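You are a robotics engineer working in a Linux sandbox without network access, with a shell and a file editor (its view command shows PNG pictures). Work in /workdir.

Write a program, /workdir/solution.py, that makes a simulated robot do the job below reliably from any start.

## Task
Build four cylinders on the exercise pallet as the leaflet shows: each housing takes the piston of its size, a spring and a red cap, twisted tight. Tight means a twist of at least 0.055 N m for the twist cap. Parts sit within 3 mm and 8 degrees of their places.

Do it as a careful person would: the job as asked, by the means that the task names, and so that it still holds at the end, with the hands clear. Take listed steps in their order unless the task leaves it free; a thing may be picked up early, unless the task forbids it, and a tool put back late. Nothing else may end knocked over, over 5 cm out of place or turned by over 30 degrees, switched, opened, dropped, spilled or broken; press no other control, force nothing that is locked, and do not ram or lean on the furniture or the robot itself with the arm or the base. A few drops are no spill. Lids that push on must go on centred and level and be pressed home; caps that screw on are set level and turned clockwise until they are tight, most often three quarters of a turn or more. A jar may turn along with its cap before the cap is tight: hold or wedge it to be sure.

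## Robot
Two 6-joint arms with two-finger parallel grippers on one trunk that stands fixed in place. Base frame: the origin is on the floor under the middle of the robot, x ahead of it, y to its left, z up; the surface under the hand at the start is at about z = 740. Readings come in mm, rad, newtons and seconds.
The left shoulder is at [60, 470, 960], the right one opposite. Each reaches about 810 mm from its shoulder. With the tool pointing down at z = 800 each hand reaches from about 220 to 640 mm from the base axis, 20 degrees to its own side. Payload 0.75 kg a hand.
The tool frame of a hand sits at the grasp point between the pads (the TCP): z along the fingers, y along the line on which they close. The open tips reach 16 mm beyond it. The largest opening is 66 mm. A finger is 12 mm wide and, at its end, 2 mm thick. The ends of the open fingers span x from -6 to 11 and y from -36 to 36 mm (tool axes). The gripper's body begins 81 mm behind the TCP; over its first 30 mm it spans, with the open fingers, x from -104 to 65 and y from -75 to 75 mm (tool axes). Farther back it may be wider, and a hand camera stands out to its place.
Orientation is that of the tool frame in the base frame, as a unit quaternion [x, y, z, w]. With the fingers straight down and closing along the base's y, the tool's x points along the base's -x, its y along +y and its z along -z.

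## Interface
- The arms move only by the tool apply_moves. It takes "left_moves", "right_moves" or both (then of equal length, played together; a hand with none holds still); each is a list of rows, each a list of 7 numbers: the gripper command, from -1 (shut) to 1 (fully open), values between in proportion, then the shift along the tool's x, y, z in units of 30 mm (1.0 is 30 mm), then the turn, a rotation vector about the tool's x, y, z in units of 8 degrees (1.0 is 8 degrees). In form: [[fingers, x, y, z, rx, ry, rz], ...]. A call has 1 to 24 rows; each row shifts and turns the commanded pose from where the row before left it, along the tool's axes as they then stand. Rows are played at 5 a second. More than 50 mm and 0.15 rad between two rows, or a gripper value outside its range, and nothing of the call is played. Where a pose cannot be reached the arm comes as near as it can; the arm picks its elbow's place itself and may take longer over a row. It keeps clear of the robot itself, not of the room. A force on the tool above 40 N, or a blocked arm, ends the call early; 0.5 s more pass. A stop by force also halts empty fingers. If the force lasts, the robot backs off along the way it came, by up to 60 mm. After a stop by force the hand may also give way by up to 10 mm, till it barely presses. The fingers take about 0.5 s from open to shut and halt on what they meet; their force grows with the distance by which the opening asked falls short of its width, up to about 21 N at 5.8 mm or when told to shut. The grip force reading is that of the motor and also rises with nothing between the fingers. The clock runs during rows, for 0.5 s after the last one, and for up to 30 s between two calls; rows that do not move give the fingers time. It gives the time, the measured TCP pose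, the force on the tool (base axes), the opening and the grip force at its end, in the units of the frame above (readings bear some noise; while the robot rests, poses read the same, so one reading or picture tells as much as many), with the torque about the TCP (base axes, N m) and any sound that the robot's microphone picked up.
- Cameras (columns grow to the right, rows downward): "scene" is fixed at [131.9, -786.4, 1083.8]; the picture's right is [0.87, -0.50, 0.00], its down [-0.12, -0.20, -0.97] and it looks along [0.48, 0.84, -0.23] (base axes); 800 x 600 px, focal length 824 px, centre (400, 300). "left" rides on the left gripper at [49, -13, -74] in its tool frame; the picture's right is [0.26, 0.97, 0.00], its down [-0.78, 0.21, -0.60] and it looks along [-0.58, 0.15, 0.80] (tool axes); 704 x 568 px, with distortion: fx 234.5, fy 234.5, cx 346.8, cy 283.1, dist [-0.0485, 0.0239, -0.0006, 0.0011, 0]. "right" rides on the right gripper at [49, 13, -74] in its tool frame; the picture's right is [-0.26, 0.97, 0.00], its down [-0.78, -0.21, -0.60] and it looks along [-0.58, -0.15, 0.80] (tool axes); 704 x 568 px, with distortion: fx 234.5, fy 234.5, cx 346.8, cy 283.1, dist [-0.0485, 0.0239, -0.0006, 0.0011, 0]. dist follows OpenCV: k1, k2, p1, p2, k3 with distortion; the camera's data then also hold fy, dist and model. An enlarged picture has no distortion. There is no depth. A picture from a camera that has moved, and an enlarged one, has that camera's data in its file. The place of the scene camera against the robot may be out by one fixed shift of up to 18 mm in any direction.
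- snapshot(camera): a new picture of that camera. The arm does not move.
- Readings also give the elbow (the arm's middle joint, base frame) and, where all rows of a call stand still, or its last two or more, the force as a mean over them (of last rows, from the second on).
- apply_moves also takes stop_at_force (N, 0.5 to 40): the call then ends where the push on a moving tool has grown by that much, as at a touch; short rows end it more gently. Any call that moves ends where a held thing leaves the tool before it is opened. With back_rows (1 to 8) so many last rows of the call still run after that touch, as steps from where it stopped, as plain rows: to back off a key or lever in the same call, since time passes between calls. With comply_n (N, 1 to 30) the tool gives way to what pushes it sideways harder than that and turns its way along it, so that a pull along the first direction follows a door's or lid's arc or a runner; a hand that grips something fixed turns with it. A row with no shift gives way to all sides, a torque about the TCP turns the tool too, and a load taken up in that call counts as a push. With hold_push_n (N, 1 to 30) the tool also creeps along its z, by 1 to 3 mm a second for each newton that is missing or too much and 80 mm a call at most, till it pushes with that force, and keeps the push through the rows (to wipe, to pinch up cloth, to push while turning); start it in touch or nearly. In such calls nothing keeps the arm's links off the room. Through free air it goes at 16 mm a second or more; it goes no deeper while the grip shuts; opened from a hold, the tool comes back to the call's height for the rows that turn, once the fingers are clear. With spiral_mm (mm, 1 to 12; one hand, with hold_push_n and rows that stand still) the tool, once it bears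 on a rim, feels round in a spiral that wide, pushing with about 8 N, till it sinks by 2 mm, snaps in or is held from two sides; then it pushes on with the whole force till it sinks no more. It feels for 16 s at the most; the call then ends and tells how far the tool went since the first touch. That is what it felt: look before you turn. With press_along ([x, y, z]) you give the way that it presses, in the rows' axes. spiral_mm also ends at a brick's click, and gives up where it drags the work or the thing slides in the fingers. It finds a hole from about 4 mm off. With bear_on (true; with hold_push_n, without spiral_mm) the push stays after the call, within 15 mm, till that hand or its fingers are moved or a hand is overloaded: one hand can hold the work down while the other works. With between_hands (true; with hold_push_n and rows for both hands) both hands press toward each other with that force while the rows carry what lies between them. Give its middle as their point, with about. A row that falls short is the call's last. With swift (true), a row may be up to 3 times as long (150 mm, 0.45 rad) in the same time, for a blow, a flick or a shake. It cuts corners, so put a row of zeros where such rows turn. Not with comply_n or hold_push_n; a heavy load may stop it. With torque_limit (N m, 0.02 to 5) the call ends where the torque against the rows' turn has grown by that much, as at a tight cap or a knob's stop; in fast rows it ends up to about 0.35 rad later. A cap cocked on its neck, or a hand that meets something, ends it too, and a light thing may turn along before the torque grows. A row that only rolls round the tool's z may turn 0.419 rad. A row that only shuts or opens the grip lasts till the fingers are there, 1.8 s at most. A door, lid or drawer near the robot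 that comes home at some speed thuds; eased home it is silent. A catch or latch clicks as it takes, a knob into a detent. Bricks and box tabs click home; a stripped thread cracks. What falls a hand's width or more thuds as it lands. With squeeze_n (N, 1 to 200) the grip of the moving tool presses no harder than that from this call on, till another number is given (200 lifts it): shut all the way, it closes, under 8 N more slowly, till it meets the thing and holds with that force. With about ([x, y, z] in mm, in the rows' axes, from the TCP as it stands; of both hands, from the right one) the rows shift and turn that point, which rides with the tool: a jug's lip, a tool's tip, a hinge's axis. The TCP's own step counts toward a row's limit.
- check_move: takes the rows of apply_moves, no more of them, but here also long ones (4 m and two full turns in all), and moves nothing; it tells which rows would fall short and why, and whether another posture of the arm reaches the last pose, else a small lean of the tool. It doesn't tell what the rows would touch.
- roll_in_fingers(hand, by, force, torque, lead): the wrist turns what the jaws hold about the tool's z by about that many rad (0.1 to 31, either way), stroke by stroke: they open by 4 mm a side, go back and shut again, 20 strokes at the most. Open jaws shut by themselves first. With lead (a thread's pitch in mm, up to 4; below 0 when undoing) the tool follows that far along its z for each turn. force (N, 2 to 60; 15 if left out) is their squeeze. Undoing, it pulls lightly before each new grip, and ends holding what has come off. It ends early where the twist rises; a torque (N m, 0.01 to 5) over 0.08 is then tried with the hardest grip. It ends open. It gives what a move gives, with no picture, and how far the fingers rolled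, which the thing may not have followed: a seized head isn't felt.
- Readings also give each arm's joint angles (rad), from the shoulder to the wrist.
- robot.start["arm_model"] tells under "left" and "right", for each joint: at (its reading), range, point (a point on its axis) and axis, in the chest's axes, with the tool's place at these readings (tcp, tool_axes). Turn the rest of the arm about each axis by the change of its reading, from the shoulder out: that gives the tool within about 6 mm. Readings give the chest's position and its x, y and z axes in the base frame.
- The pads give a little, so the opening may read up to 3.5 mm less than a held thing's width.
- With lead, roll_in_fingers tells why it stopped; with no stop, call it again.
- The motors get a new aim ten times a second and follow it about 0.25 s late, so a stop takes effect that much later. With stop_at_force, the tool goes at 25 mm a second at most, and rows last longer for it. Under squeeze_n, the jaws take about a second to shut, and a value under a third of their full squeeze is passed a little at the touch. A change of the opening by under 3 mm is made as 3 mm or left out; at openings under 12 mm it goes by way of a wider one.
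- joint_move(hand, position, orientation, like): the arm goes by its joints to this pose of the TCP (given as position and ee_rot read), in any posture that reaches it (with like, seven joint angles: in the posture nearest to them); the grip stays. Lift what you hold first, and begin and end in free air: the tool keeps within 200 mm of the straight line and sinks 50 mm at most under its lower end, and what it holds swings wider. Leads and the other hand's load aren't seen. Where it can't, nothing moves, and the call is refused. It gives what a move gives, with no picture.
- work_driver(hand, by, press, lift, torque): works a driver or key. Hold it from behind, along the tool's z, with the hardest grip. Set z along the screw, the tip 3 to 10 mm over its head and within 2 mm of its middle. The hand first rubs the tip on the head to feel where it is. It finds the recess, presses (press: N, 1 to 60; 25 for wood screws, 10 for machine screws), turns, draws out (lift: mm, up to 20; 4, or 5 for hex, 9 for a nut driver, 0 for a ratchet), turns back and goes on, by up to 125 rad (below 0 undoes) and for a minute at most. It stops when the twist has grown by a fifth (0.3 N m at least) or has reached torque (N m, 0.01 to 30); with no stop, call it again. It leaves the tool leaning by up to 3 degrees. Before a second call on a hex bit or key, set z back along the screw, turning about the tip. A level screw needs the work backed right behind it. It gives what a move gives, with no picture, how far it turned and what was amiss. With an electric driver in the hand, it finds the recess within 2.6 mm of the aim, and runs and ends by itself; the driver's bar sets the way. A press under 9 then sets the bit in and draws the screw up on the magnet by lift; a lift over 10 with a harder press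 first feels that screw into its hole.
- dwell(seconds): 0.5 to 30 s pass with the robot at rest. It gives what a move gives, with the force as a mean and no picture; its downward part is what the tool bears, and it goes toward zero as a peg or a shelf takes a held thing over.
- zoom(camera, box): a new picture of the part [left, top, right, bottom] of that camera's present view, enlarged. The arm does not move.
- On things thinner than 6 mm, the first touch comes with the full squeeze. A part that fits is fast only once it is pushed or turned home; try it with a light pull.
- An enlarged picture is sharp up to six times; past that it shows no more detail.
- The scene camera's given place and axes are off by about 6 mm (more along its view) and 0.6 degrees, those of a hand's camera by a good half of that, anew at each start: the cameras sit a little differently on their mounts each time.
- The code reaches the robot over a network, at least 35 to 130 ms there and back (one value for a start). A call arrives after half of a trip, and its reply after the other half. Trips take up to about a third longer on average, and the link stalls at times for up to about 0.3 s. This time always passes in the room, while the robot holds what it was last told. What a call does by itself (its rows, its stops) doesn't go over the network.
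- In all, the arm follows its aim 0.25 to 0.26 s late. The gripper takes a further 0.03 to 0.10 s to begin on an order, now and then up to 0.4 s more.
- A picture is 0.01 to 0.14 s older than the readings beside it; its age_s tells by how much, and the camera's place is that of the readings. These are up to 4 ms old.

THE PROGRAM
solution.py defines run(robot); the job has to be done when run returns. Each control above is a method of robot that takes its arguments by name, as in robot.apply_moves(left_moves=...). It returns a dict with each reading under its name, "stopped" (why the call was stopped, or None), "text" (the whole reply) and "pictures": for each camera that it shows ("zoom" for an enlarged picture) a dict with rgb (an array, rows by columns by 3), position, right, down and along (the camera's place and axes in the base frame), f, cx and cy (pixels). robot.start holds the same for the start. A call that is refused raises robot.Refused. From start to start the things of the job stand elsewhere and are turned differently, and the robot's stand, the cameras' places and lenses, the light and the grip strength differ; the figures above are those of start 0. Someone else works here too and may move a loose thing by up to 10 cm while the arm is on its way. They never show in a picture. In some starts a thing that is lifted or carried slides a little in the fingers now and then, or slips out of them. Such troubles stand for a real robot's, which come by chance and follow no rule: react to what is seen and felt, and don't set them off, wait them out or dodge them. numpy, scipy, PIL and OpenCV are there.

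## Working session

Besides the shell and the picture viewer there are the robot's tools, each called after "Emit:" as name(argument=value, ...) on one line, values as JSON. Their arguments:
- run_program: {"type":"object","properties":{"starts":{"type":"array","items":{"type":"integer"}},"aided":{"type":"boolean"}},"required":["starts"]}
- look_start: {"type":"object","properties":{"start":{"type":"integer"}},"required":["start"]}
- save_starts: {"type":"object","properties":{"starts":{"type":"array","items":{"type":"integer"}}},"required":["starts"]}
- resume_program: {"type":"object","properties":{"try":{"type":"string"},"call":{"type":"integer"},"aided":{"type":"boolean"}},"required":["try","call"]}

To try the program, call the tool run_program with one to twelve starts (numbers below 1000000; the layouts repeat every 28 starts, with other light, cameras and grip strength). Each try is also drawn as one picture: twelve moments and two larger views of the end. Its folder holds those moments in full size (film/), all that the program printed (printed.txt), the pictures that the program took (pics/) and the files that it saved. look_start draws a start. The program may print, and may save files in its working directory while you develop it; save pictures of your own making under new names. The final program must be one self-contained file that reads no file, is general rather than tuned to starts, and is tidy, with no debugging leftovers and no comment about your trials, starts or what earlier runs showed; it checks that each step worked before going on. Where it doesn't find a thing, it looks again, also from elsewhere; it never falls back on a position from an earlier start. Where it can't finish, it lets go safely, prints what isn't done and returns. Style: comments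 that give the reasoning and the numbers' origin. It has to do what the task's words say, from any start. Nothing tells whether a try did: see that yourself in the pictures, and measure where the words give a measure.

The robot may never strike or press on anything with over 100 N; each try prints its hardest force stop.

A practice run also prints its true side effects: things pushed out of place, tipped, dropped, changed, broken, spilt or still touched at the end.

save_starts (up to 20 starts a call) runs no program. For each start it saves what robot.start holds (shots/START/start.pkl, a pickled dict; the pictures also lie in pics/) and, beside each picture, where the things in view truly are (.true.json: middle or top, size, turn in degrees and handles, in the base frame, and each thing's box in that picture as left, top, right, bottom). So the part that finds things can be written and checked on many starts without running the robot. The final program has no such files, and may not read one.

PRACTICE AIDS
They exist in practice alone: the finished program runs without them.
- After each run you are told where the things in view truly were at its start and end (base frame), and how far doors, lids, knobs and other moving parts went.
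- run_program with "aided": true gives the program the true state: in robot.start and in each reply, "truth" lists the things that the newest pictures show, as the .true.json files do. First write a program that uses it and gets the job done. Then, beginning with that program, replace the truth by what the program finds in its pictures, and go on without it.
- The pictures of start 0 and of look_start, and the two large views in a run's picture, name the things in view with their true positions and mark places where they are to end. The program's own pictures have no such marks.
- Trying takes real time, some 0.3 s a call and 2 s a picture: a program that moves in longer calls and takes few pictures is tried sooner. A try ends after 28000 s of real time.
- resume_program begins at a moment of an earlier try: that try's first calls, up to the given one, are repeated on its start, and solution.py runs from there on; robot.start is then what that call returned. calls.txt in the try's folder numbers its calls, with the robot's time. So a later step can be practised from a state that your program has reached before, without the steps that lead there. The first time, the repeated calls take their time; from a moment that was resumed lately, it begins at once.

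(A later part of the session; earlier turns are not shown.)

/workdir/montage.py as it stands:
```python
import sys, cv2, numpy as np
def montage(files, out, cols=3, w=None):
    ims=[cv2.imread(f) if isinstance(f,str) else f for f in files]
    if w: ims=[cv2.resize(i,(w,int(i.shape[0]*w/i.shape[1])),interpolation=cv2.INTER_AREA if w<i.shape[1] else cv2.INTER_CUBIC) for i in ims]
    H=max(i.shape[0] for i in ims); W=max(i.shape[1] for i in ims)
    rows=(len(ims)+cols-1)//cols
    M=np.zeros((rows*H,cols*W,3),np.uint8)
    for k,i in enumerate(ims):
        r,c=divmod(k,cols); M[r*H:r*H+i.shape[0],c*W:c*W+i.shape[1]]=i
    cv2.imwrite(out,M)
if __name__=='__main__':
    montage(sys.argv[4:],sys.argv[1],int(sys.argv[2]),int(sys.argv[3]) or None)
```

View /workdir/v/a.png

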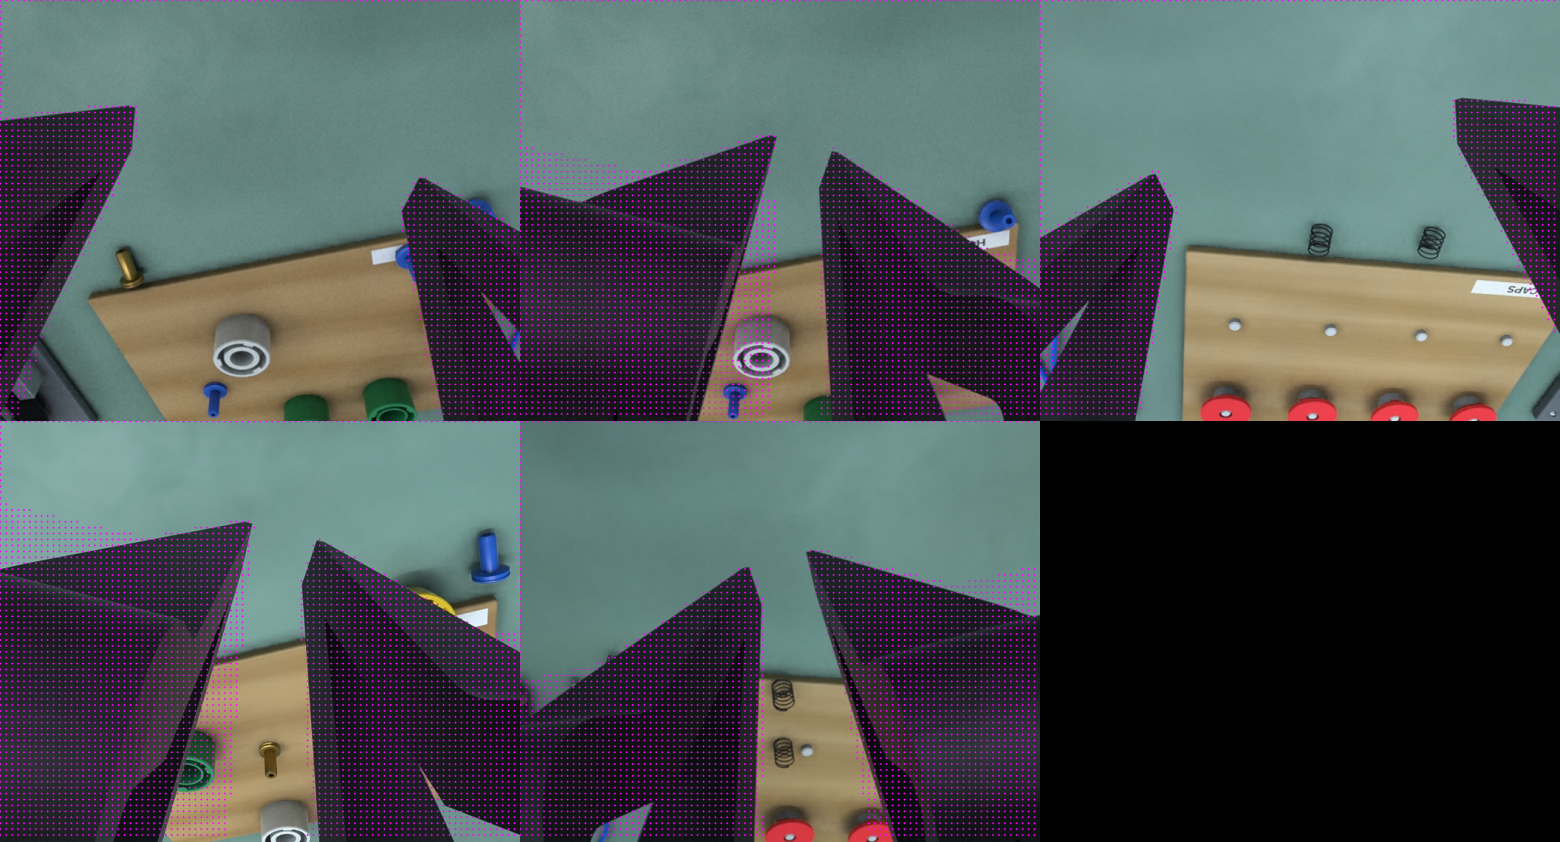

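```bash
cd /workdir && ls -la && cat dev.py && cat src/a_base.py
```

```text
total 92
drwxr-xr-x  9 agent agent 4096 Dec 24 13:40 .
drwxr-xr-x 22 root  root  4096 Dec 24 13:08 ..
drwxr-xr-x  2 agent agent 4096 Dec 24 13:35 __pycache__
-rw-r--r--  1 agent agent 5254 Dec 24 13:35 dev.py
-rw-r--r--  1 agent agent 1388 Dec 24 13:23 kin_t.py
-rw-r--r--  1 agent agent  637 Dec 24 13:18 lst.py
-rw-r--r--  1 agent agent  652 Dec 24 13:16 montage.py
-rw-r--r--  1 agent agent  834 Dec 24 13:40 off.pkl
drwxr-xr-x  2 agent agent 4096 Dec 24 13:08 pics
drwxr-xr-x 16 agent agent 4096 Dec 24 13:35 runs
drwxr-xr-x 30 agent agent 4096 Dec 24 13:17 shots
-rw-r--r--  1 agent agent 1886 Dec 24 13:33 solution.py
drwxr-xr-x  2 agent agent 4096 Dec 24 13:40 src
drwxr-xr-x  3 agent agent 4096 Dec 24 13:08 start0
-rw-r--r--  1 agent agent 1347 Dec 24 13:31 t1.py
-rw-r--r--  1 agent agent 2326 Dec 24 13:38 t2.py
-rw-r--r--  1 agent agent  891 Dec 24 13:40 t3.py
drwxr-xr-x  2 agent agent 4096 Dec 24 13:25 v
-rw-r--r--  1 agent agent 4513 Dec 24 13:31 vis.py
-rw-r--r--  1 agent agent 1395 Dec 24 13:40 vt.py
# development helpers (not part of the final program)
import numpy as np, pickle, os, time
from scipy.spatial.transform import Rotation as Rot
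np.set_printoptions(precision=2,suppress=True,linewidth=160)
def unit(v): v=np.asarray(v,float); return v/np.linalg.norm(v)
def rotv(v): return Rot.from_rotvec(v).as_matrix()
def logr(R): return Rot.from_matrix(R).as_rotvec()
SH={'left':np.array([60,470,960.]),'right':np.array([60,-470,960.])}
def lean_R(az,lean):
    e=np.array([np.cos(az),np.sin(az),0]); up=np.array([0,0,1.])
    z=np.sin(lean)*e-np.cos(lean)*up; y=np.cross(up,e); return np.c_[np.cross(y,z),y,z]
def az_to(h,p): d=np.asarray(p)[:2]-SH[h][:2]; return np.arctan2(d[1],d[0])
class Rec:
    def __init__(s,robot):
        s.r=robot; s.start=robot.start; s.log=[('start',{},s.strip(robot.start))]; s.Refused=robot.Refused; s.last=robot.start
    def strip(s,r): return {k:(v if k!='pictures' else {c:{a:b for a,b in p.items() if a!='rgb'} for c,p in v.items()}) for k,v in r.items()}
    def __getattr__(s,n):
        def f(**k):
            r=getattr(s.r,n)(**k); s.log.append((n,k,s.strip(r)))
            if 'left_position' in r: s.last=r
            return r
        return f
    def save(s): pickle.dump(s.log,open('log.pkl','wb'))
class Arm:
    def __init__(s,rb,h):
        s.rb=rb; s.h=h; s.p,s.R=s.read(); s.g=min(1,rb.last[h+'_width']/33-1)
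    def read(s):
        r=s.rb.last; return np.array(r[s.h+'_position']),Rot.from_quat(r[s.h+'_ee_rot']).as_matrix()
    def rows(s,p,R,step=25,rstep=0.1,n=None):
        w=logr(s.R.T@R); n=n or max(1,int(np.ceil(max(np.linalg.norm(p-s.p)/step,np.linalg.norm(w)/rstep))))
        out=[]; d=(p-s.p)/n
        for i in range(n):
            out.append([s.g,*(s.R.T@d/30),*(w/n/np.radians(8))]); s.R=s.R@rotv(w/n)
        s.p=np.array(p,float); return [[float(x) for x in r] for r in out]
    def go(s,p=None,R=None,g=None,still=0,step=25,rstep=0.1,n=None,**k):
        if g is not None: s.g=float(g)
        rows=s.rows(s.p if p is None else np.array(p,float),s.R if R is None else R,step,rstep,n)+[[s.g,0,0,0,0,0,0]]*still
        for i in range(0,len(rows),24):
            r=s.rb.apply_moves(**{s.h+'_moves':rows[i:i+24]},**k)
            if r['stopped']: print('STOPPED',r['stopped']); break
        return r
    def rep(s,tag=''):
        p,R=s.read(); r=s.rb.last
        print(tag,'#%d'%(len(s.rb.log)-1),'p',p,'err',p-s.p,'rot',np.degrees(logr(R@s.R.T)),'F',r[s.h+'_force'],'T',r[s.h+'_ft_torque'],'w',r[s.h+'_width'],r[s.h+'_gripper_force'],'q',r[s.h+'_joint angles'])

def Ry(a): c,s=np.cos(a),np.sin(a); return np.array([[c,0,s],[0,1,0],[-s,0,c]])
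def Rz(a): c,s=np.cos(a),np.sin(a); return np.array([[c,-s,0],[s,c,0],[0,0,1]])
SG={'left':-1,'right':1}
def fk(h,q):
    s=SG[h]; A=Rz(s*q[0])@Ry(q[1]); B=A@Ry(q[2]); R=B@Rz(s*q[3])@Ry(q[4])@Rz(s*q[5])
    return SH[h]+A@[59.55,0,300]+B[:,2]*300+R[:,2]*199.7,R
def ik(h,p,R):
    s=SG[h]; w=np.asarray(p)-R[:,2]*199.7-SH[h]; az=np.arctan2(w[1],w[0]); r=np.hypot(w[0],w[1]); d=np.hypot(r,w[2])
    a=np.hypot(59.55,300); b=300; o=np.arctan2(59.55,300)
    c=(d*d-a*a-b*b)/(2*a*b)
    if abs(c)>1: return None
    e=np.arccos(c); q2=np.arctan2(r,w[2])-np.arctan2(b*np.sin(e),a+b*np.cos(e))-o; q3=e+o
    M=(Rz(az)@Ry(q2+q3)).T@R
    return np.array([s*az,q2,q3,s*np.arctan2(M[1,2],M[0,2]),np.arccos(np.clip(M[2,2],-1,1)),s*np.arctan2(M[2,1],-M[2,0])])
def proj(pic,P):
    d=np.atleast_2d(P)-pic['position']; x=d@pic['right']/(d@pic['along']); y=d@pic['down']/(d@pic['along'])
    if 'dist' in pic:
        k1,k2,p1,p2,k3=pic['dist']; r2=x*x+y*y; g=1+k1*r2+k2*r2*r2+k3*r2**3
        x,y=x*g+2*p1*x*y+p2*(r2+2*x*x),y*g+p1*(r2+2*y*y)+2*p2*x*y
    return np.c_[pic['cx']+pic['f']*x,pic['cy']+pic.get('fy',pic['f'])*y]
def zoom_at(rb,cam,pic,P,half):
    u,v=proj(pic,P)[0]; H,W=pic['rgb'].shape[:2]; hh=half*H/W
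    return rb.zoom(camera=cam,box=[float(u-half),float(v-hh),float(u+half),float(v+hh)])['pictures']['zoom']
def load(f):
    import json,cv2
    d=json.load(open(f[:-4]+'.json')); p={k:(np.array(v) if isinstance(v,list) else v) for k,v in d.items()}
    p['rgb']=cv2.imread(f)[:,:,::-1].copy(); return p
def rectify(pic,z,x0,x1,y0,y1,s):
    import cv2
    X,Y=np.meshgrid(np.arange(x1,x0,-1/s),np.arange(y1,y0,-1/s),indexing='ij')
    uv=proj(pic,np.c_[X.ravel(),Y.ravel(),np.full(X.size,z)]).astype(np.float32).reshape(*X.shape,2)
    return cv2.remap(pic['rgb'],uv[...,0]-.5,uv[...,1]-.5,cv2.INTER_CUBIC)
CAM={'left':np.array([49,-13,-74.]),'right':np.array([49,13,-74.])}
def start_no(): return int(os.getcwd().split('start')[-1].split('_')[0])
def truth0(s):
    import json,glob
    th={}
    for f in glob.glob(f'/workdir/shots/{s%28}/pics/*.true.json'):
        for t in json.load(open(f))['things']: th[(t['name'],tuple(t['centre']))]=t
    return [th[k] for k in sorted(th)]
def hand_zoom(rb,A,P,half):
    """zoom on a read-frame point without a snapshot"""
    s0=rb.start; p0=s0['pictures'][A.h]; R0=Rot.from_quat(s0[A.h+'_ee_rot']).as_matrix(); p,R=A.read()
    Pq=R0@R.T@(np.asarray(P)-p)+s0[A.h+'_position']
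    return zoom_at(rb,A.h,p0,Pq,half)
def min_lean(h,P,margin=590):
    for l in range(0,80):
        R=lean_R(az_to(h,P),np.radians(l))
        if np.linalg.norm(P-R[:,2]*210-SH[h])<margin: return l
import itertools

import cv2
import numpy as np
from numpy.lib.stride_tricks import sliding_window_view
from scipy.spatial import ConvexHull
from scipy.spatial.transform import Rotation

# ---------------------------------------------------------------- geometry

UP = np.array([0.0, 0.0, 1.0])
DEG = np.pi / 180
norm = np.linalg.norm


def unit(v):
    v = np.asarray(v, float)
    return v / np.maximum(norm(v, axis=-1, keepdims=True), 1e-12)


def rot(v):
    """The rotation matrix of a rotation vector."""
    return cv2.Rodrigues(np.asarray(v, float))[0]


def rotvec(R):
    return Rotation.from_matrix(R).as_rotvec()


def angle(a, b):
    return np.arccos(np.clip(unit(a) @ unit(b), -1, 1))


def swing(a, b):
    """The least rotation that takes direction a to direction b."""
    return rot(unit(np.cross(a, b)) * angle(a, b))


def pose(R=np.eye(3), p=(0, 0, 0)):
    T = np.eye(4)
    T[:3, :3], T[:3, 3] = R, p
    return T


def inv(T):
    return pose(T[:3, :3].T, -T[:3, :3].T @ T[:3, 3])


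def apply(T, P):
    return np.asarray(P, float) @ T[:3, :3].T + T[:3, 3]


def shifted(T, d):
    return pose(T[:3, :3], T[:3, 3] + d)


def turned(T, R, about):
    return pose(R @ T[:3, :3], about + R @ (T[:3, 3] - about))


def level(az):
    return np.array([np.cos(az), np.sin(az), 0.0])
```

```bash
cd /workdir && cat src/b_vision.py && cat vt.py && cat solution.py && cat lst.py && nproc && free -g
```

```text
from a_base import *  # DEV
# ---------------------------------------------------------------- shapes
# A shape tells which of its edges a camera sees: points, tangents, and for
# each the direction in which the picture gets brighter (zero if unknown).


def ring(r, z, bright=0, centre=(0, 0), step=1.5):
    n = max(12, int(2 * np.pi * r / step))
    a = np.arange(n) * 2 * np.pi / n
    out = np.c_[np.cos(a), np.sin(a), np.zeros(n)]
    return np.c_[r * out + [*centre, z], np.cross(UP, out), bright * out]


def stroke(a, b, bright=(0, 0, 0), step=1.5):
    a, b = np.asarray(a, float), np.asarray(b, float)
    n = max(2, int(norm(b - a) / step))
    t = (np.arange(n)[:, None] + 0.5) / n
    return np.c_[a + t * (b - a), np.tile([*unit(b - a), *bright], (n, 1))]


class Turned:
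    """A part of revolution, z up from its foot. Blocks are (r0, r1, z0, z1),
    rims (r, z, +1 if brighter outside), walls (r, z0, z1)."""
    freedom = 5

    def __init__(self, blocks, rims, walls, step):
        self.walls, self.step = walls, step
        self.rims = np.concatenate([ring(*r, step=step) for r in rims])
        self.radius = max(b[1] for b in blocks)
        self.height = max(b[3] for b in blocks)
        solid = np.zeros((300, 240), np.uint8)  # 0.1 mm cells, z from -2
        for r0, r1, z0, z1 in blocks:
            solid[round(z0 * 10) + 20:round(z1 * 10) + 21, round(r0 * 10):round(r1 * 10) + 1] = 1
        self.solid = cv2.erode(solid, np.ones((5, 5), np.uint8))

    def hides(self, P, eye):
        d = unit(eye - P)
        mid = (([0, 0, self.height / 2] - P) * d).sum(1)
        reach = np.hypot(self.radius, self.height / 2)
        t = np.maximum(mid[:, None] + np.arange(-reach, reach, 0.7), 0.5)
        X = P[:, None] + d[:, None] * t[..., None]
        i = np.clip(X[..., 2] * 10 + 20.5, 0, 299).astype(int)
        j = np.minimum(np.hypot(X[..., 0], X[..., 1]) * 10 + 0.5, 239).astype(int)
        return self.solid[i, j].any(1)

    def edges(self, eye):
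        E = [self.rims]
        for (r, z0, z1), s in itertools.product(self.walls, (1, -1)):
            a = np.arctan2(eye[1], eye[0]) + s * np.arccos(min(1, r / np.hypot(*eye[:2])))
            E.append(stroke(r * level(a) + z0 * UP, r * level(a) + z1 * UP, step=self.step))
        E = np.concatenate(E)
        return E[~self.hides(E[:, :3], eye)]


class Convex:
    """A convex solid, darker than what lies behind it."""

    def __init__(self, corners):
        self.corners = np.array(corners, float)
        self.faces = ConvexHull(self.corners).equations

    def hides(self, P, eye, margin=0.6):
        a = P @ self.faces[:, :3].T + self.faces[:, 3] - margin
        b = self.faces[:, :3] @ eye + self.faces[:, 3] - margin
        t = a / np.where(a == b, 1e-9, a - b)
        enter = np.where(a > 0, t, 0).max(1)
        leave = np.where(b > 0, t, 1).min(1)
        return (enter < leave) & ~((a > 0) & (b > 0)).any(1)


def finger_corners(side, width, length):
    """The hand's frame has the tool's axes and its origin midway between the
    fingertips. A fingertip is 10 x 1.5 mm; the slopes of its four faces were
    measured in the hand cameras' pictures."""
    return [[x, side * (width / 2 + y), -d] for d in (0, length)
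            for x in (-5.05 - 0.343 * d, 5.05 + 0.193 * d)
            for y in (0.14 + 0.093 * d, 1.68 + 0.463 * d)]


class Fingers:
    freedom = 3

    def __init__(self, width):
        self.width = width
        self.solids = []
        for s in (1, -1):
            self.solids.append(Convex(finger_corners(s, width, 60)))
            self.solids.append(Convex([[x, s * (width / 2 + y), z] for x, z in
                                       ((-22, -46), (14, -46), (-32, -62), (25, -58), (-32, -100), (25, -100))
                                       for y in (4, 28)]))

    def hides(self, P, eye):
        return np.any([c.hides(P, eye) for c in self.solids], 0)

    def edges(self, eye):
        E = []
        for s in (1, -1):
            C = np.array(finger_corners(s, self.width, 25))
            ray = C - eye
            side = np.cross(ray.mean(0), [0, 1, 0])
            flat = np.c_[ray[:, 1], ray @ unit(side)] / (ray @ unit(ray.mean(0)))[:, None]
            hull = ConvexHull(flat).vertices
            for i, j in zip(hull, np.roll(hull, 1)):
                if min(i, j) < 4:  # corners 4 to 7 are only where the model ends
                    out = unit(np.cross(ray[i], ray[j]))
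                    E.append(stroke(C[i], C[j], out * np.sign(out @ (C[i] - C.mean(0))), 0.8))
        return np.concatenate(E)


class Coil:
    """The spring: black wire, so both of its outlines are dark inside."""
    freedom = 6

    def __init__(self, mean_radius=6.5, wire=0.5, height=17.0, turns=5.5, dead=0.5, lead=1.0, sense=1):
        self.radius, self.height, self.wire = mean_radius + wire, height, wire
        u = np.linspace(0, turns, int(turns * 30))
        z = np.interp(u, [0, dead, turns - dead, turns], [wire, wire + lead * dead, height - wire - lead * dead, height - wire])
        a = sense * 2 * np.pi * u
        self.line = np.c_[mean_radius * np.cos(a), mean_radius * np.sin(a), z]
        self.along = unit(np.gradient(self.line, axis=0))

    def hides(self, P, eye):
        return np.zeros(len(P), bool)

    def edges(self, eye):
        out = unit(np.cross(self.along, self.line - eye))
        return np.concatenate([np.c_[self.line + s * self.wire * out, self.along, s * out] for s in (1, -1)])


# ---------------------------------------------------------------- pictures


class View:
    """A picture, with its camera's pose (right, down, along as x, y, z)."""

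    def __init__(self, picture, camera):
        self.rgb, self.camera = picture["rgb"], camera
        self.f = picture["f"]
        self.centre = np.array([picture["cx"], picture["cy"]]) - 0.5
        if np.any(picture.get("dist", 0)):
            K = np.array([[self.f, 0, self.centre[0]], [0, picture["fy"], self.centre[1]], [0, 0, 1]])
            flat = K.copy()
            flat[1, 1] = self.f
            self.rgb = cv2.undistort(self.rgb, K, np.array(picture["dist"]), None, flat)
        # The square root evens out the grain between dark and bright parts.
        self.root = np.sqrt(self.rgb.astype(np.float32) + 8)
        self.smooth = cv2.GaussianBlur(self.root, (0, 0), 0.8)
        self.covers = []  # (shape, pose) of things that may stand in the way
        self.maps = {}

    @property
    def eye(self):
        return self.camera[:3, 3]

    def pixel(self, P):
        d = (P - self.eye) @ self.camera[:3, :3]
        return self.centre + self.f * d[..., :2] / np.maximum(d[..., 2:], 1.0)

    def ray(self, uv):
        xy = (np.asarray(uv, float) - self.centre) / self.f
        return np.concatenate([xy, np.ones_like(xy[..., :1])], -1) @ self.camera[:3, :3].T

    def depth(self, p):
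        return (p - self.eye) @ self.camera[:3, 2]

    def sample(self, image, uv):
        uv = uv.astype(np.float32)
        return cv2.remap(image, uv[..., 0], uv[..., 1], cv2.INTER_LINEAR, borderMode=cv2.BORDER_REPLICATE)

    def shows(self, P):
        uv = self.pixel(P)
        seen = (uv > 3).all(1) & (uv < np.array(self.rgb.shape[1::-1]) - 4).all(1) & (self.depth(P) > 15)
        for shape, T in self.covers:
            if seen.any():
                back = inv(T)
                seen[seen] = ~shape.hides(apply(back, P[seen]), apply(back, self.eye))
        return seen

    def outline(self, shape, T, every=1):
        """The visible edges: points, pixels, normals and signs of contrast."""
        E = shape.edges(apply(inv(T), self.eye))[::every]
        P = apply(T, E[:, :3])
        seen = self.shows(P)
        E, P = E[seen], P[seen]
        uv = self.pixel(P)
        t = unit(self.pixel(P + 0.05 * E[:, 3:6] @ T[:3, :3].T) - uv)
        n = np.c_[-t[:, 1], t[:, 0]]
        sign = np.sign(((self.pixel(P + 0.05 * E[:, 6:] @ T[:3, :3].T) - uv) * n).sum(1))
        return P, uv, n, sign

    def edge_maps(self, scale, pad):
        """How well an edge fits at each pixel of the shrunk picture: 16
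        directions of rising brightness, then 8 of any change of colour."""
        if (scale, pad) not in self.maps:
            im = cv2.resize(self.root, None, fx=scale, fy=scale, interpolation=cv2.INTER_AREA)
            im = cv2.GaussianBlur(im, (0, 0), 0.6)
            gx, gy = (cv2.Sobel(im, cv2.CV_32F, *k, scale=0.125) for k in ((1, 0), (0, 1)))
            whole = (gx ** 2 + gy ** 2).mean(2) + 1e-6
            maps = []
            for k in range(24):
                g = gx * np.cos(k * np.pi / 8) + gy * np.sin(k * np.pi / 8)
                g = np.maximum(g.mean(2), 0) ** 2 if k < 16 else (g ** 2).mean(2)
                m = (255 * g / (g + 0.04) * (g / whole) ** 3).astype(np.uint8)
                m = cv2.blur(cv2.dilate(m, np.ones((2, 2), np.uint8), anchor=(0, 0)), (2, 2))
                maps.append(np.pad(m, pad))
            self.maps[scale, pad] = np.array(maps)
        return self.maps[scale, pad]

    def search(self, shape, guesses, reach, grain, keep=6):
        """Slide each guessed pose over the picture by up to reach mm, in steps
        of about grain mm; the best (score, pose) pairs."""
        per_mm = self.f / max(self.depth(guesses[0][:3, 3]), 30)
        scale = min(1.0, round(1 / (grain * per_mm), 2))
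        r = int(reach * per_mm * scale) + 1
        windows = sliding_window_view(self.edge_maps(scale, r + 1), (2 * r + 1,) * 2, (1, 2))
        found = []
        for T in guesses:
            P, uv, n, sign = self.outline(shape, T, 2)
            if len(P) < 15:
                continue
            way = np.round(np.arctan2(n[:, 1], n[:, 0]) / (np.pi / 8)).astype(int)
            way = np.where(sign == 0, 16 + way % 8, (way + 8 * (sign < 0)) % 16)
            u, v = np.round((uv + 0.5) * scale + 0.5).astype(int).T
            score = windows[way, v, u].sum(0, dtype=np.uint32)
            dv, du = np.unravel_index(score.argmax(), score.shape)
            mid = P.mean(0)
            now, then = self.ray(self.pixel(mid)), self.ray(self.pixel(mid) + np.array([du - r, dv - r]) / scale)
            found.append((score.max() / 255 / (len(P) + 10), shifted(T, (then - now) * self.depth(mid))))
        return sorted(found, key=lambda f: -f[0])[:keep]

    def refine(self, shape, T, spans=(8, 5, 3, 2), freedom=None):
        """Pull the shape's edges onto the picture's, looking ever fewer pixels
        to each side. Gives the share of its edges that were found, and the pose."""
        free = freedom or shape.freedom
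        score = 0.0
        for span in spans:
            P, uv, n, sign = self.outline(shape, T)
            if len(P) < 15:
                return 0.0, T
            o = np.arange(-1.5 * span - 1, 1.5 * span + 1.1, 0.5)
            line = uv[:, None] + n[:, None] * o[:, None]
            along = np.c_[n[:, 1], -n[:, 0]][:, None]
            profile = sum(self.sample(self.smooth, line + k * along) for k in (-1.5, 0, 1.5)) / 3
            step = profile[:, 2:] - profile[:, :-2]
            g = np.where(sign[:, None] == 0, np.sqrt((step ** 2).mean(2)), sign[:, None] * step.mean(2))
            before, here, after = g[:, :-2], g[:, 1:-1], g[:, 2:]
            peak = np.maximum(here - 0.04, 0) ** 2 * (here > before) * (here >= after)
            strength = peak / (peak + 0.1 ** 2)
            place = o[2:-2] + np.clip(0.25 * (before - after) / np.minimum(before - 2 * here + after, -1e-6), -0.25, 0.25)
            J = np.stack([((self.pixel(P + 0.01 * d) - uv) * n).sum(1) * 100 for d in np.eye(3)], 1)
            mid = P.mean(0)
            J = np.c_[J, np.cross(P - mid, J) @ T[:3, :3]][:, :free]
            if free == 5:  # a part of revolution must tip about a point of its axis
                mid = T[:3, 3] + T[:3, 2] * ((mid - T[:3, 3]) @ T[:3, 2])
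                J[:, 3:] = (np.cross(P - mid, J[:, :3]) @ T[:3, :3])[:, :2]
            x, rows = np.zeros(free), np.arange(len(P))
            for _ in range(6):
                miss = place - (J @ x)[:, None]
                weight = strength * np.exp(-0.5 * (miss / (0.55 * span)) ** 2)
                best = weight.argmax(1)
                w, miss = weight[rows, best], miss[rows, best]
                x += np.linalg.solve((J.T * w) @ J + np.diag([0.05] * 3 + [10.0] * 3)[:free, :free], (J.T * w) @ miss)
            T = shifted(turned(T, rot(T[:3, :3] @ np.r_[x[3:], np.zeros(6 - free)]), mid), x[:3])
            score = w.sum() / (len(w) + 10)
            self.last = P, uv, n, miss, w  # DEV
        return score, T

    def find(self, shape, guesses, reach, grain, keep=6, freedom=None):
        rough = [self.refine(shape, T, (10, 7, 4), freedom) for _, T in self.search(shape, guesses, reach, grain, keep)]
        fine = [self.refine(shape, T, (4, 3, 2), freedom) for _, T in sorted(rough, key=lambda f: -f[0])[:3]]
        return max(fine, key=lambda f: f[0], default=(0.0, guesses[0]))

    def at_depths(self, guesses, mid, steps):
        """The guesses moved along the line of sight by these many mm."""
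        return [shifted(T, d * unit(apply(T, mid) - self.eye)) for T in guesses for d in steps]
import sys; sys.path.insert(0,'/workdir/src')
import pickle,time
from b_vision import *
from montage import montage
np.set_printoptions(precision=2,suppress=True,linewidth=170)
RUNS=['010_start2','010_start6','011_start7','011_start15','011_start45']
TIP=pose(p=(2.5,0,16))
def cam_of(pic): return pose(Rotation.from_matrix(np.c_[pic['right'],pic['down'],pic['along']]).as_matrix(),pic['position'])
def draw(v,shape,T,im=None,col=(255,0,255),s=1):
    im=cv2.resize(v.rgb[:,:,::-1],None,fx=s,fy=s,interpolation=cv2.INTER_CUBIC) if im is None else im
    for u in (v.outline(shape,T)[1]+.5)*s-.5: cv2.circle(im,tuple(np.round(u*16).astype(int)),16,col,-1,cv2.LINE_AA,4)
    return im
def crop(v,shape,T,size=400,mm=60,label=''):
    c=apply(T,[0,0,getattr(shape,'height',0)/2]); s=size/(mm*v.f/v.depth(c)); im=draw(v,shape,T,s=s); u=v.pixel(c)*s
    im=cv2.getRectSubPix(im,(size,size),(float(np.clip(u[0],0,im.shape[1]-1)),float(np.clip(u[1],0,im.shape[0]-1)))); cv2.putText(im,label,(3,16),0,.5,(255,255,255),1,cv2.LINE_AA); return im
def views(run,tag,off):
    for x in pickle.load(open(f'/workdir/runs/{run}/data.pkl','rb')):
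        if x['tag']==tag:
            H=pose(x['pose'][1],x['pose'][0])@TIP
            v=View(x['pic'],shifted(cam_of(x['pic']),-H[:3,:3]@off.get((run,x['h']),np.zeros(3)))); v.H=H
            if tag!='finger': v.covers=[(Fingers(x['w']),H)]
            yield x,v
import sys,os; sys.path.insert(0,'/workdir')
from dev import *
def run(robot):
    rb=Rec(robot); L=Arm(rb,'left'); Rr=Arm(rb,'right'); data=[]; th=truth0(start_no())
    def keep(tag,A,pic,**k): data.append(dict(tag=tag,h=A.h,pic=pic,pose=A.read(),w=rb.last[A.h+'_width'],q=rb.last[A.h+'_joint angles'],**k))
    Rr.go([330,-330,1000],lean_R(az_to('right',[330,-330]),0)); L.go([330,330,1000],lean_R(az_to('left',[330,330]),0))
    for A,sg in ((L,1),(Rr,-1)):
        h=A.h
        A.go([330,sg*330,900])
        for g in (1,0.2,-0.6,-1):
            A.go(g=g,still=5); p,R=A.read(); keep('finger',A,hand_zoom(rb,A,p+R[:,2]*0,130))
        A.go(g=1,still=2)
        for P in ([[560,400,900],[560,240,900]] if h=='left' else [[540,-330,900],[540,-170,900]]):
            P=np.array(P,float); A.go(P,lean_R(az_to(h,P),np.radians(min_lean(h,P))),still=2); keep('survey',A,rb.snapshot(camera=h)['pictures'][h])
        for dx,dy,z,dl in ((-56,0,900,0),(-56,34*sg,830,10),(-56,-34*sg,830,5),(56,34*sg,835,5),(56,-34*sg if h=='left' else -20,845,3)):
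            P=np.array([520+dx,35+dy,z],float); A.go(P,lean_R(az_to(h,P),np.radians(min_lean(h,P)+dl)),still=3)
            keep('pallet',A,hand_zoom(rb,A,[P[0]*.7+156,P[1]*.7+10,789],150))
        A.go(A.p+[-60,sg*100,40])
        seen={}
        for t in th:
            c=np.array(t['centre']); n=t['name']
            if 'pallet' in n or (c[1]>50)!=(h=='left'): continue
            seen[n]=seen.get(n,0)+1
            if n=='twist cap' and seen[n]%2: continue
            R=lean_R(az_to(h,c),np.radians(max(min_lean(h,c),(5,30)[len(data)%2])))
            A.go(c+[0,0,80]-R[:,2]*30,R,g=1); A.go(c-R[:,2]*50,R,still=3)
            keep('part',A,hand_zoom(rb,A,c,100),true=t)
            A.go(c+[0,0,80]-R[:,2]*30,R)
        A.go([330,sg*330,1000],lean_R(az_to(h,[330,sg*330]),0))
    rb.save(); pickle.dump(data,open('data.pkl','wb'))
import json,glob,pickle,sys
for s in range(28):
    th={}
    for f in glob.glob(f'shots/{s}/pics/*.true.json'):
        for t in json.load(open(f))['things']:
            th[(t['name'],tuple(t['centre']))]=t
    d=pickle.load(open(f'shots/{s}/start.pkl','rb'))
    print(s,'L',d['left_position'],'R',d['right_position'],'chest',d['chest position'], 'cam',d['pictures']['scene']['position'])
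    for nm in sorted(set(k[0] for k in th)):
        print('   ',nm[:14].ljust(14),' '.join(f"({t['centre'][0]:.0f},{t['centre'][1]:.0f},{t['centre'][2]:.0f}{'' if t['tilt']<2 else ' T%d'%t['tilt']})" for k,t in sorted(th.items()) if k[0]==nm))
2
               total        used        free      shared  buff/cache   available
Mem:               3           0           3           0           0           3
Swap:              0           0           0
```

View /workdir/start0/pics/000_scene.png

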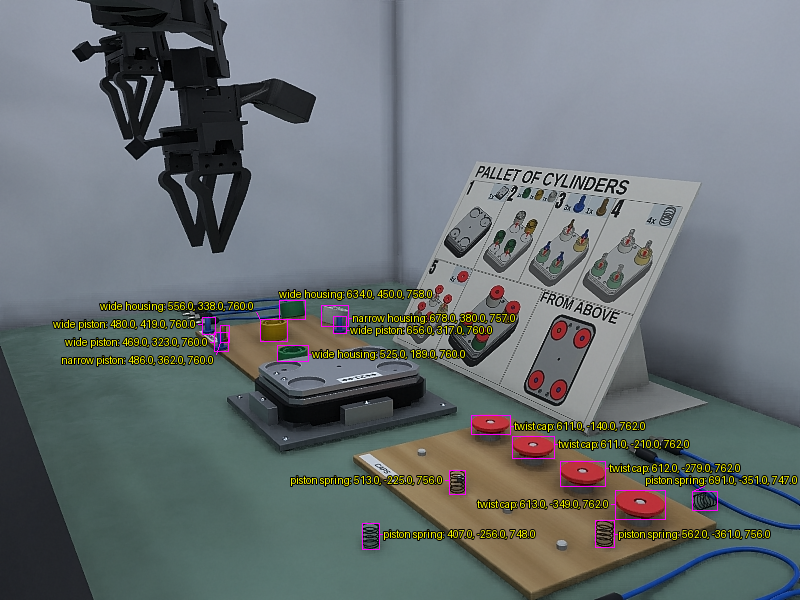

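```bash
cd /workdir && cat t3.py && cat montage.py && cat shots/0/pics/000_scene.true.json | head -c 2500; python3 lst.py | head -60
```

```text
from vt import *
off={};ims=[]
for r in RUNS:
    for x,v in views(r,'finger',{}):
        if x['w']<30: continue
        t=time.time(); F=Fingers(x['w'])
        sc,T=v.find(F,v.at_depths([v.H],[0,0,0],np.arange(-12,13,2)),15,.4)
        o=apply(inv(v.H),T[:3,3]); sc6,T6=v.refine(F,T,(4,3,2),6)
        print(r,x['h'],x['w'],'%.2f'%sc,o,'%.2f'%sc6,apply(inv(v.H),T6[:3,3]),rotvec(v.H[:3,:3].T@T6[:3,:3])/DEG,'%.2fs'%(time.time()-t))
        if x['w']>60: off[r,x['h']]=o
pickle.dump(off,open('off.pkl','wb'))
for x,v in list(views(RUNS[1],'finger',off))[:6:2]+list(views(RUNS[3],'finger',off))[2::4]:
    U=np.stack(np.meshgrid(np.arange(0,704,8),np.arange(0,568,8)),-1).reshape(-1,2); P=v.eye+v.ray(U)*200
    v.covers=[(Fingers(x['w']),v.H)]; im=v.rgb[:,:,::-1].copy()
    for u in U[~v.shows(P)]: cv2.circle(im,tuple(u),1,(255,0,255),-1)
    ims.append(im)
montage(ims,'v/a.png',3,520)
import sys, cv2, numpy as np
def montage(files, out, cols=3, w=None):
    ims=[cv2.imread(f) if isinstance(f,str) else f for f in files]
    if w: ims=[cv2.resize(i,(w,int(i.shape[0]*w/i.shape[1])),interpolation=cv2.INTER_AREA if w<i.shape[1] else cv2.INTER_CUBIC) for i in ims]
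    H=max(i.shape[0] for i in ims); W=max(i.shape[1] for i in ims)
    rows=(len(ims)+cols-1)//cols
    M=np.zeros((rows*H,cols*W,3),np.uint8)
    for k,i in enumerate(ims):
        r,c=divmod(k,cols); M[r*H:r*H+i.shape[0],c*W:c*W+i.shape[1]]=i
    cv2.imwrite(out,M)
if __name__=='__main__':
    montage(sys.argv[4:],sys.argv[1],int(sys.argv[2]),int(sys.argv[3]) or None)
{"time_s": 0.0, "things": [{"name": "narrow housing", "centre": [678.0, 380.0, 757.0], "size": [40.0, 40.0, 25.0], "yaw": -113.0, "tilt": 16, "foot_top_z": [738.0, 777.0], "box": [321, 305, 348, 326]}, {"name": "narrow piston", "centre": [486.0, 362.0, 760.0], "size": [16.0, 16.0, 24.0], "yaw": -126.0, "tilt": 0, "foot_top_z": [748.0, 772.0], "box": [220, 325, 229, 342]}, {"name": "piston spring", "centre": [691.0, -351.0, 747.0], "size": [14.0, 14.0, 17.0], "yaw": -92.0, "tilt": 90, "foot_top_z": [740.0, 755.0], "box": [692, 491, 717, 510]}, {"name": "wide housing", "centre": [556.0, 338.0, 760.0], "size": [40.0, 40.0, 25.0], "yaw": -47.0, "tilt": 0, "foot_top_z": [748.0, 773.0], "box": [260, 319, 287, 341]}, {"name": "wide piston", "centre": [480.0, 419.0, 760.0], "size": [20.0, 19.0, 24.0], "yaw": 178.0, "tilt": 0, "foot_top_z": [748.0, 772.0], "box": [202, 317, 215, 334]}, {"name": "piston spring", "centre": [562.0, -361.0, 756.0], "size": [14.0, 14.0, 17.0], "yaw": 169.0, "tilt": 0, "foot_top_z": [748.0, 765.0], "box": [595, 520, 614, 547]}, {"name": "wide housing", "centre": [634.0, 450.0, 758.0], "size": [40.0, 40.0, 25.0], "yaw": -96.0, "tilt": 18, "foot_top_z": [739.0, 776.0], "box": [279, 300, 305, 319]}, {"name": "wide piston", "centre": [469.0, 323.0, 760.0], "size": [20.0, 19.0, 24.0], "yaw": 77.0, "tilt": 0, "foot_top_z": [748.0, 772.0], "box": [214, 332, 228, 351]}, {"name": "piston spring",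 "centre": [407.0, -256.0, 748.0], "size": [14.0, 14.0, 17.0], "yaw": -173.0, "tilt": 0, "foot_top_z": [740.0, 757.0], "box": [362, 523, 379, 549]}, {"name": "wide housing", "centre": [525.0, 189.0, 760.0], "size": [40.0, 40.0, 25.0], "yaw": -11.0, "tilt": 0, "foot_top_z": [748.0, 773.0], "box": [277, 345, 308, 361]}, {"name": "wide piston", "centre": [656.0, 317.0, 760.0], "size": [20.0, 19.0, 24.0], "yaw": -78.0, "tilt": 0, "foot_top_z": [748.0, 772.0], "box": [333, 316, 346, 333]}, {"name": "piston spring", "centre": [513.0, -225.0, 756.0], "size": [14.0, 14.0, 17.0], "yaw": 100.0, "tilt": 0, "foot_top_z": [748.0, 765.0], "box": [449, 470, 465, 494]}, {"name": "twist cap", "centre": [611.0, -140.0, 762.0], "size": [40.0, 40.0, 8.0], "yaw": -89.0, "tilt": 0, "foot_top_z": [758.0, 766.0], "box": [471, 415, 510, 434]}, {"name": "twist cap", "centre": [611.0, -210.0, 762.0], "size": [40.0, 40.0, 8.0], "yaw": -64.0, "tilt": 0, "foot_top_z": [758.0, 766.0], "box": [512, 436, 554, 458]}, {"name": "twist cap", "centre": [612.0, -279.0, 762.0], "size": [40.0, 40 L [352.3, 224.6, 1066.9] R [349.7, -43.5, 977.0] chest [0.1, 0.0, 959.8] cam [ 131.9 -786.4 1083.8]
    narrow housing (678,380,757 T16)
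    narrow piston  (486,362,760)
    piston spring  (407,-256,748) (513,-225,756) (562,-361,756) (691,-351,747 T90)
    twist cap      (611,-210,762) (611,-140,762) (612,-279,762) (613,-349,762)
    wide housing   (525,189,760) (556,338,760) (634,450,758 T18)
    wide piston    (469,323,760) (480,419,760) (656,317,760)
1 L [363.1, 206.0, 1003.5] R [349.6, -48.5, 1013.5] chest [0.0, -0.0, 959.9] cam [ 239.3  236.6 1783.7]
    narrow housing (635,418,760)
    narrow piston  (485,358,760)
    piston spring  (483,-233,756) (498,-277,756) (504,-177,756) (553,-330,756)
    twist cap      (602,-132,762) (604,-201,762) (606,-271,762) (608,-341,762)
    wide housing   (483,230,760) (542,342,760) (629,190,760)
    wide piston    (454,440,755 T31) (612,284,760) (677,251,755 T28)
2 L [396.8, 238.5, 999.1] R [347.0, -61.6, 1035.8] chest [0.1, -0.0, 960.0] cam [ 176.6 -700.2 1378.5]
    narrow housing (467,232,760)
    narrow piston  (621,329,760)
    piston spring  (457,-351,756) (476,-187,756) (495,-289,756) (646,-358,756)
    twist cap      (595,-343,762) (597,-273,762) (598,-204,762) (599,-134,762)
    wide housing   (452,307,757 T16) (645,200,760) (671,272,759 T22)
    wide piston    (453,423,755 T27) (589,133,747 T104) (621,276,760)
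3 L [395.5, 247.8, 1038.8] R [337.1, -101.0, 978.6] chest [0.2, -0.0, 960.0] cam [  88.7 -744.2 1143. ]
    narrow housing (456,254,758 T18)
    narrow piston  (639,257,760)
    piston spring  (427,-280,748) (472,-233,756) (558,-171,756) (673,-90,748)
    twist cap      (610,-335,762) (610,-265,762) (610,-195,762) (610,-126,762)
    wide housing   (483,424,760) (601,170,760) (604,324,760)
    wide piston    (438,315,747 T105) (566,253,760) (587,469,748 T99)
4 L [360.5, 211.0, 1060.7] R [340.6, -86.4, 977.7] chest [-0.0, -0.0, 960.1] cam [ 263.3 -116.3 1807.9]
    exercise palle (520,35,772)
    narrow housing (455,279,758 T18)
    narrow piston  (508,368,760)
    piston spring  (434,-257,748) (495,-155,756) (498,-116,756) (504,-228,756)
    twist cap      (610,-334,762) (610,-265,762) (610,-195,762) (610,-126,762)
    wide housing   (459,399,758 T18) (609,361,760) (628,250,760)
    wide piston    (530,221,760) (663,329,760)
5 L [415.5, 308.6, 1049.9] R [349.6, -44.7, 998.7] chest [-0.1, -0.0, 959.9] cam [ 102.2 -339.7 1637.8]
    narrow housing (472,412,760)
    narrow piston  (663,258,760)
    piston spring  (479,-279,756) (483,-118,756) (519,-173,756) (559,-175,756)
    twist cap      (601,-287,762) (605,-218,762) (610,-148,762) (614,-79,762)
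    wide housing   (472,323,760) (555,312,760) (638,211,760)
    wide piston    (506,475,760) (508,241,760) (548,519,747 T105)
6 L [351.7, 224.7, 1016.2] R [347.7, -60.0, 977.5] chest [-0.1, -0.0, 959.9] cam [ 140.2 -719.8 1209.8]
    narrow housing (534,274,760)
    narrow piston  (458,213,746 T100)
    piston spring  (442,-214,747 T90) (448,-287,747 T90) (663,-251,756) (666,-68,747 T90)
    twist cap      (610,-334,762) (610,-265,762) (610,-195,762) (610,-126,762)
    wide housing   (549,426,760) (632,377,760) (640,307,760)
    wide piston    (456,439,755 T28) (483,398,760) (597,237,760)
7 L [296.8, 192.3, 1106.8] R [335.0, -109.3, 1045.0] chest [0.1, -0.0, 960.0] cam [ 276.4 -244.2 1786.4]
    narrow housing (466,450,758 T18)
    narrow piston  (691,281,746 T100)
    piston spring  (465,-315,747 T90) (495,-167,756) (518,-255,756) (565,-287,756)
    twist cap      (624,-135,762) (625,-205,762) (626,-274,762) (628,-344,762)
    wide housing   (457,201,759 T20) (619,349,760) (637,196,760)
    wide piston    (435,383,747 T105) (476,264,760) (602,262,760)
8 L [377.4, 297.4, 1036.4] R [285.1, -43.2, 1047.6] chest [-0.2, 0.1, 960.0] cam [  80.4 -542.6 1514.1]
    narrow housing (585,333,760)
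    narrow piston  (689,360,746 T100)
```

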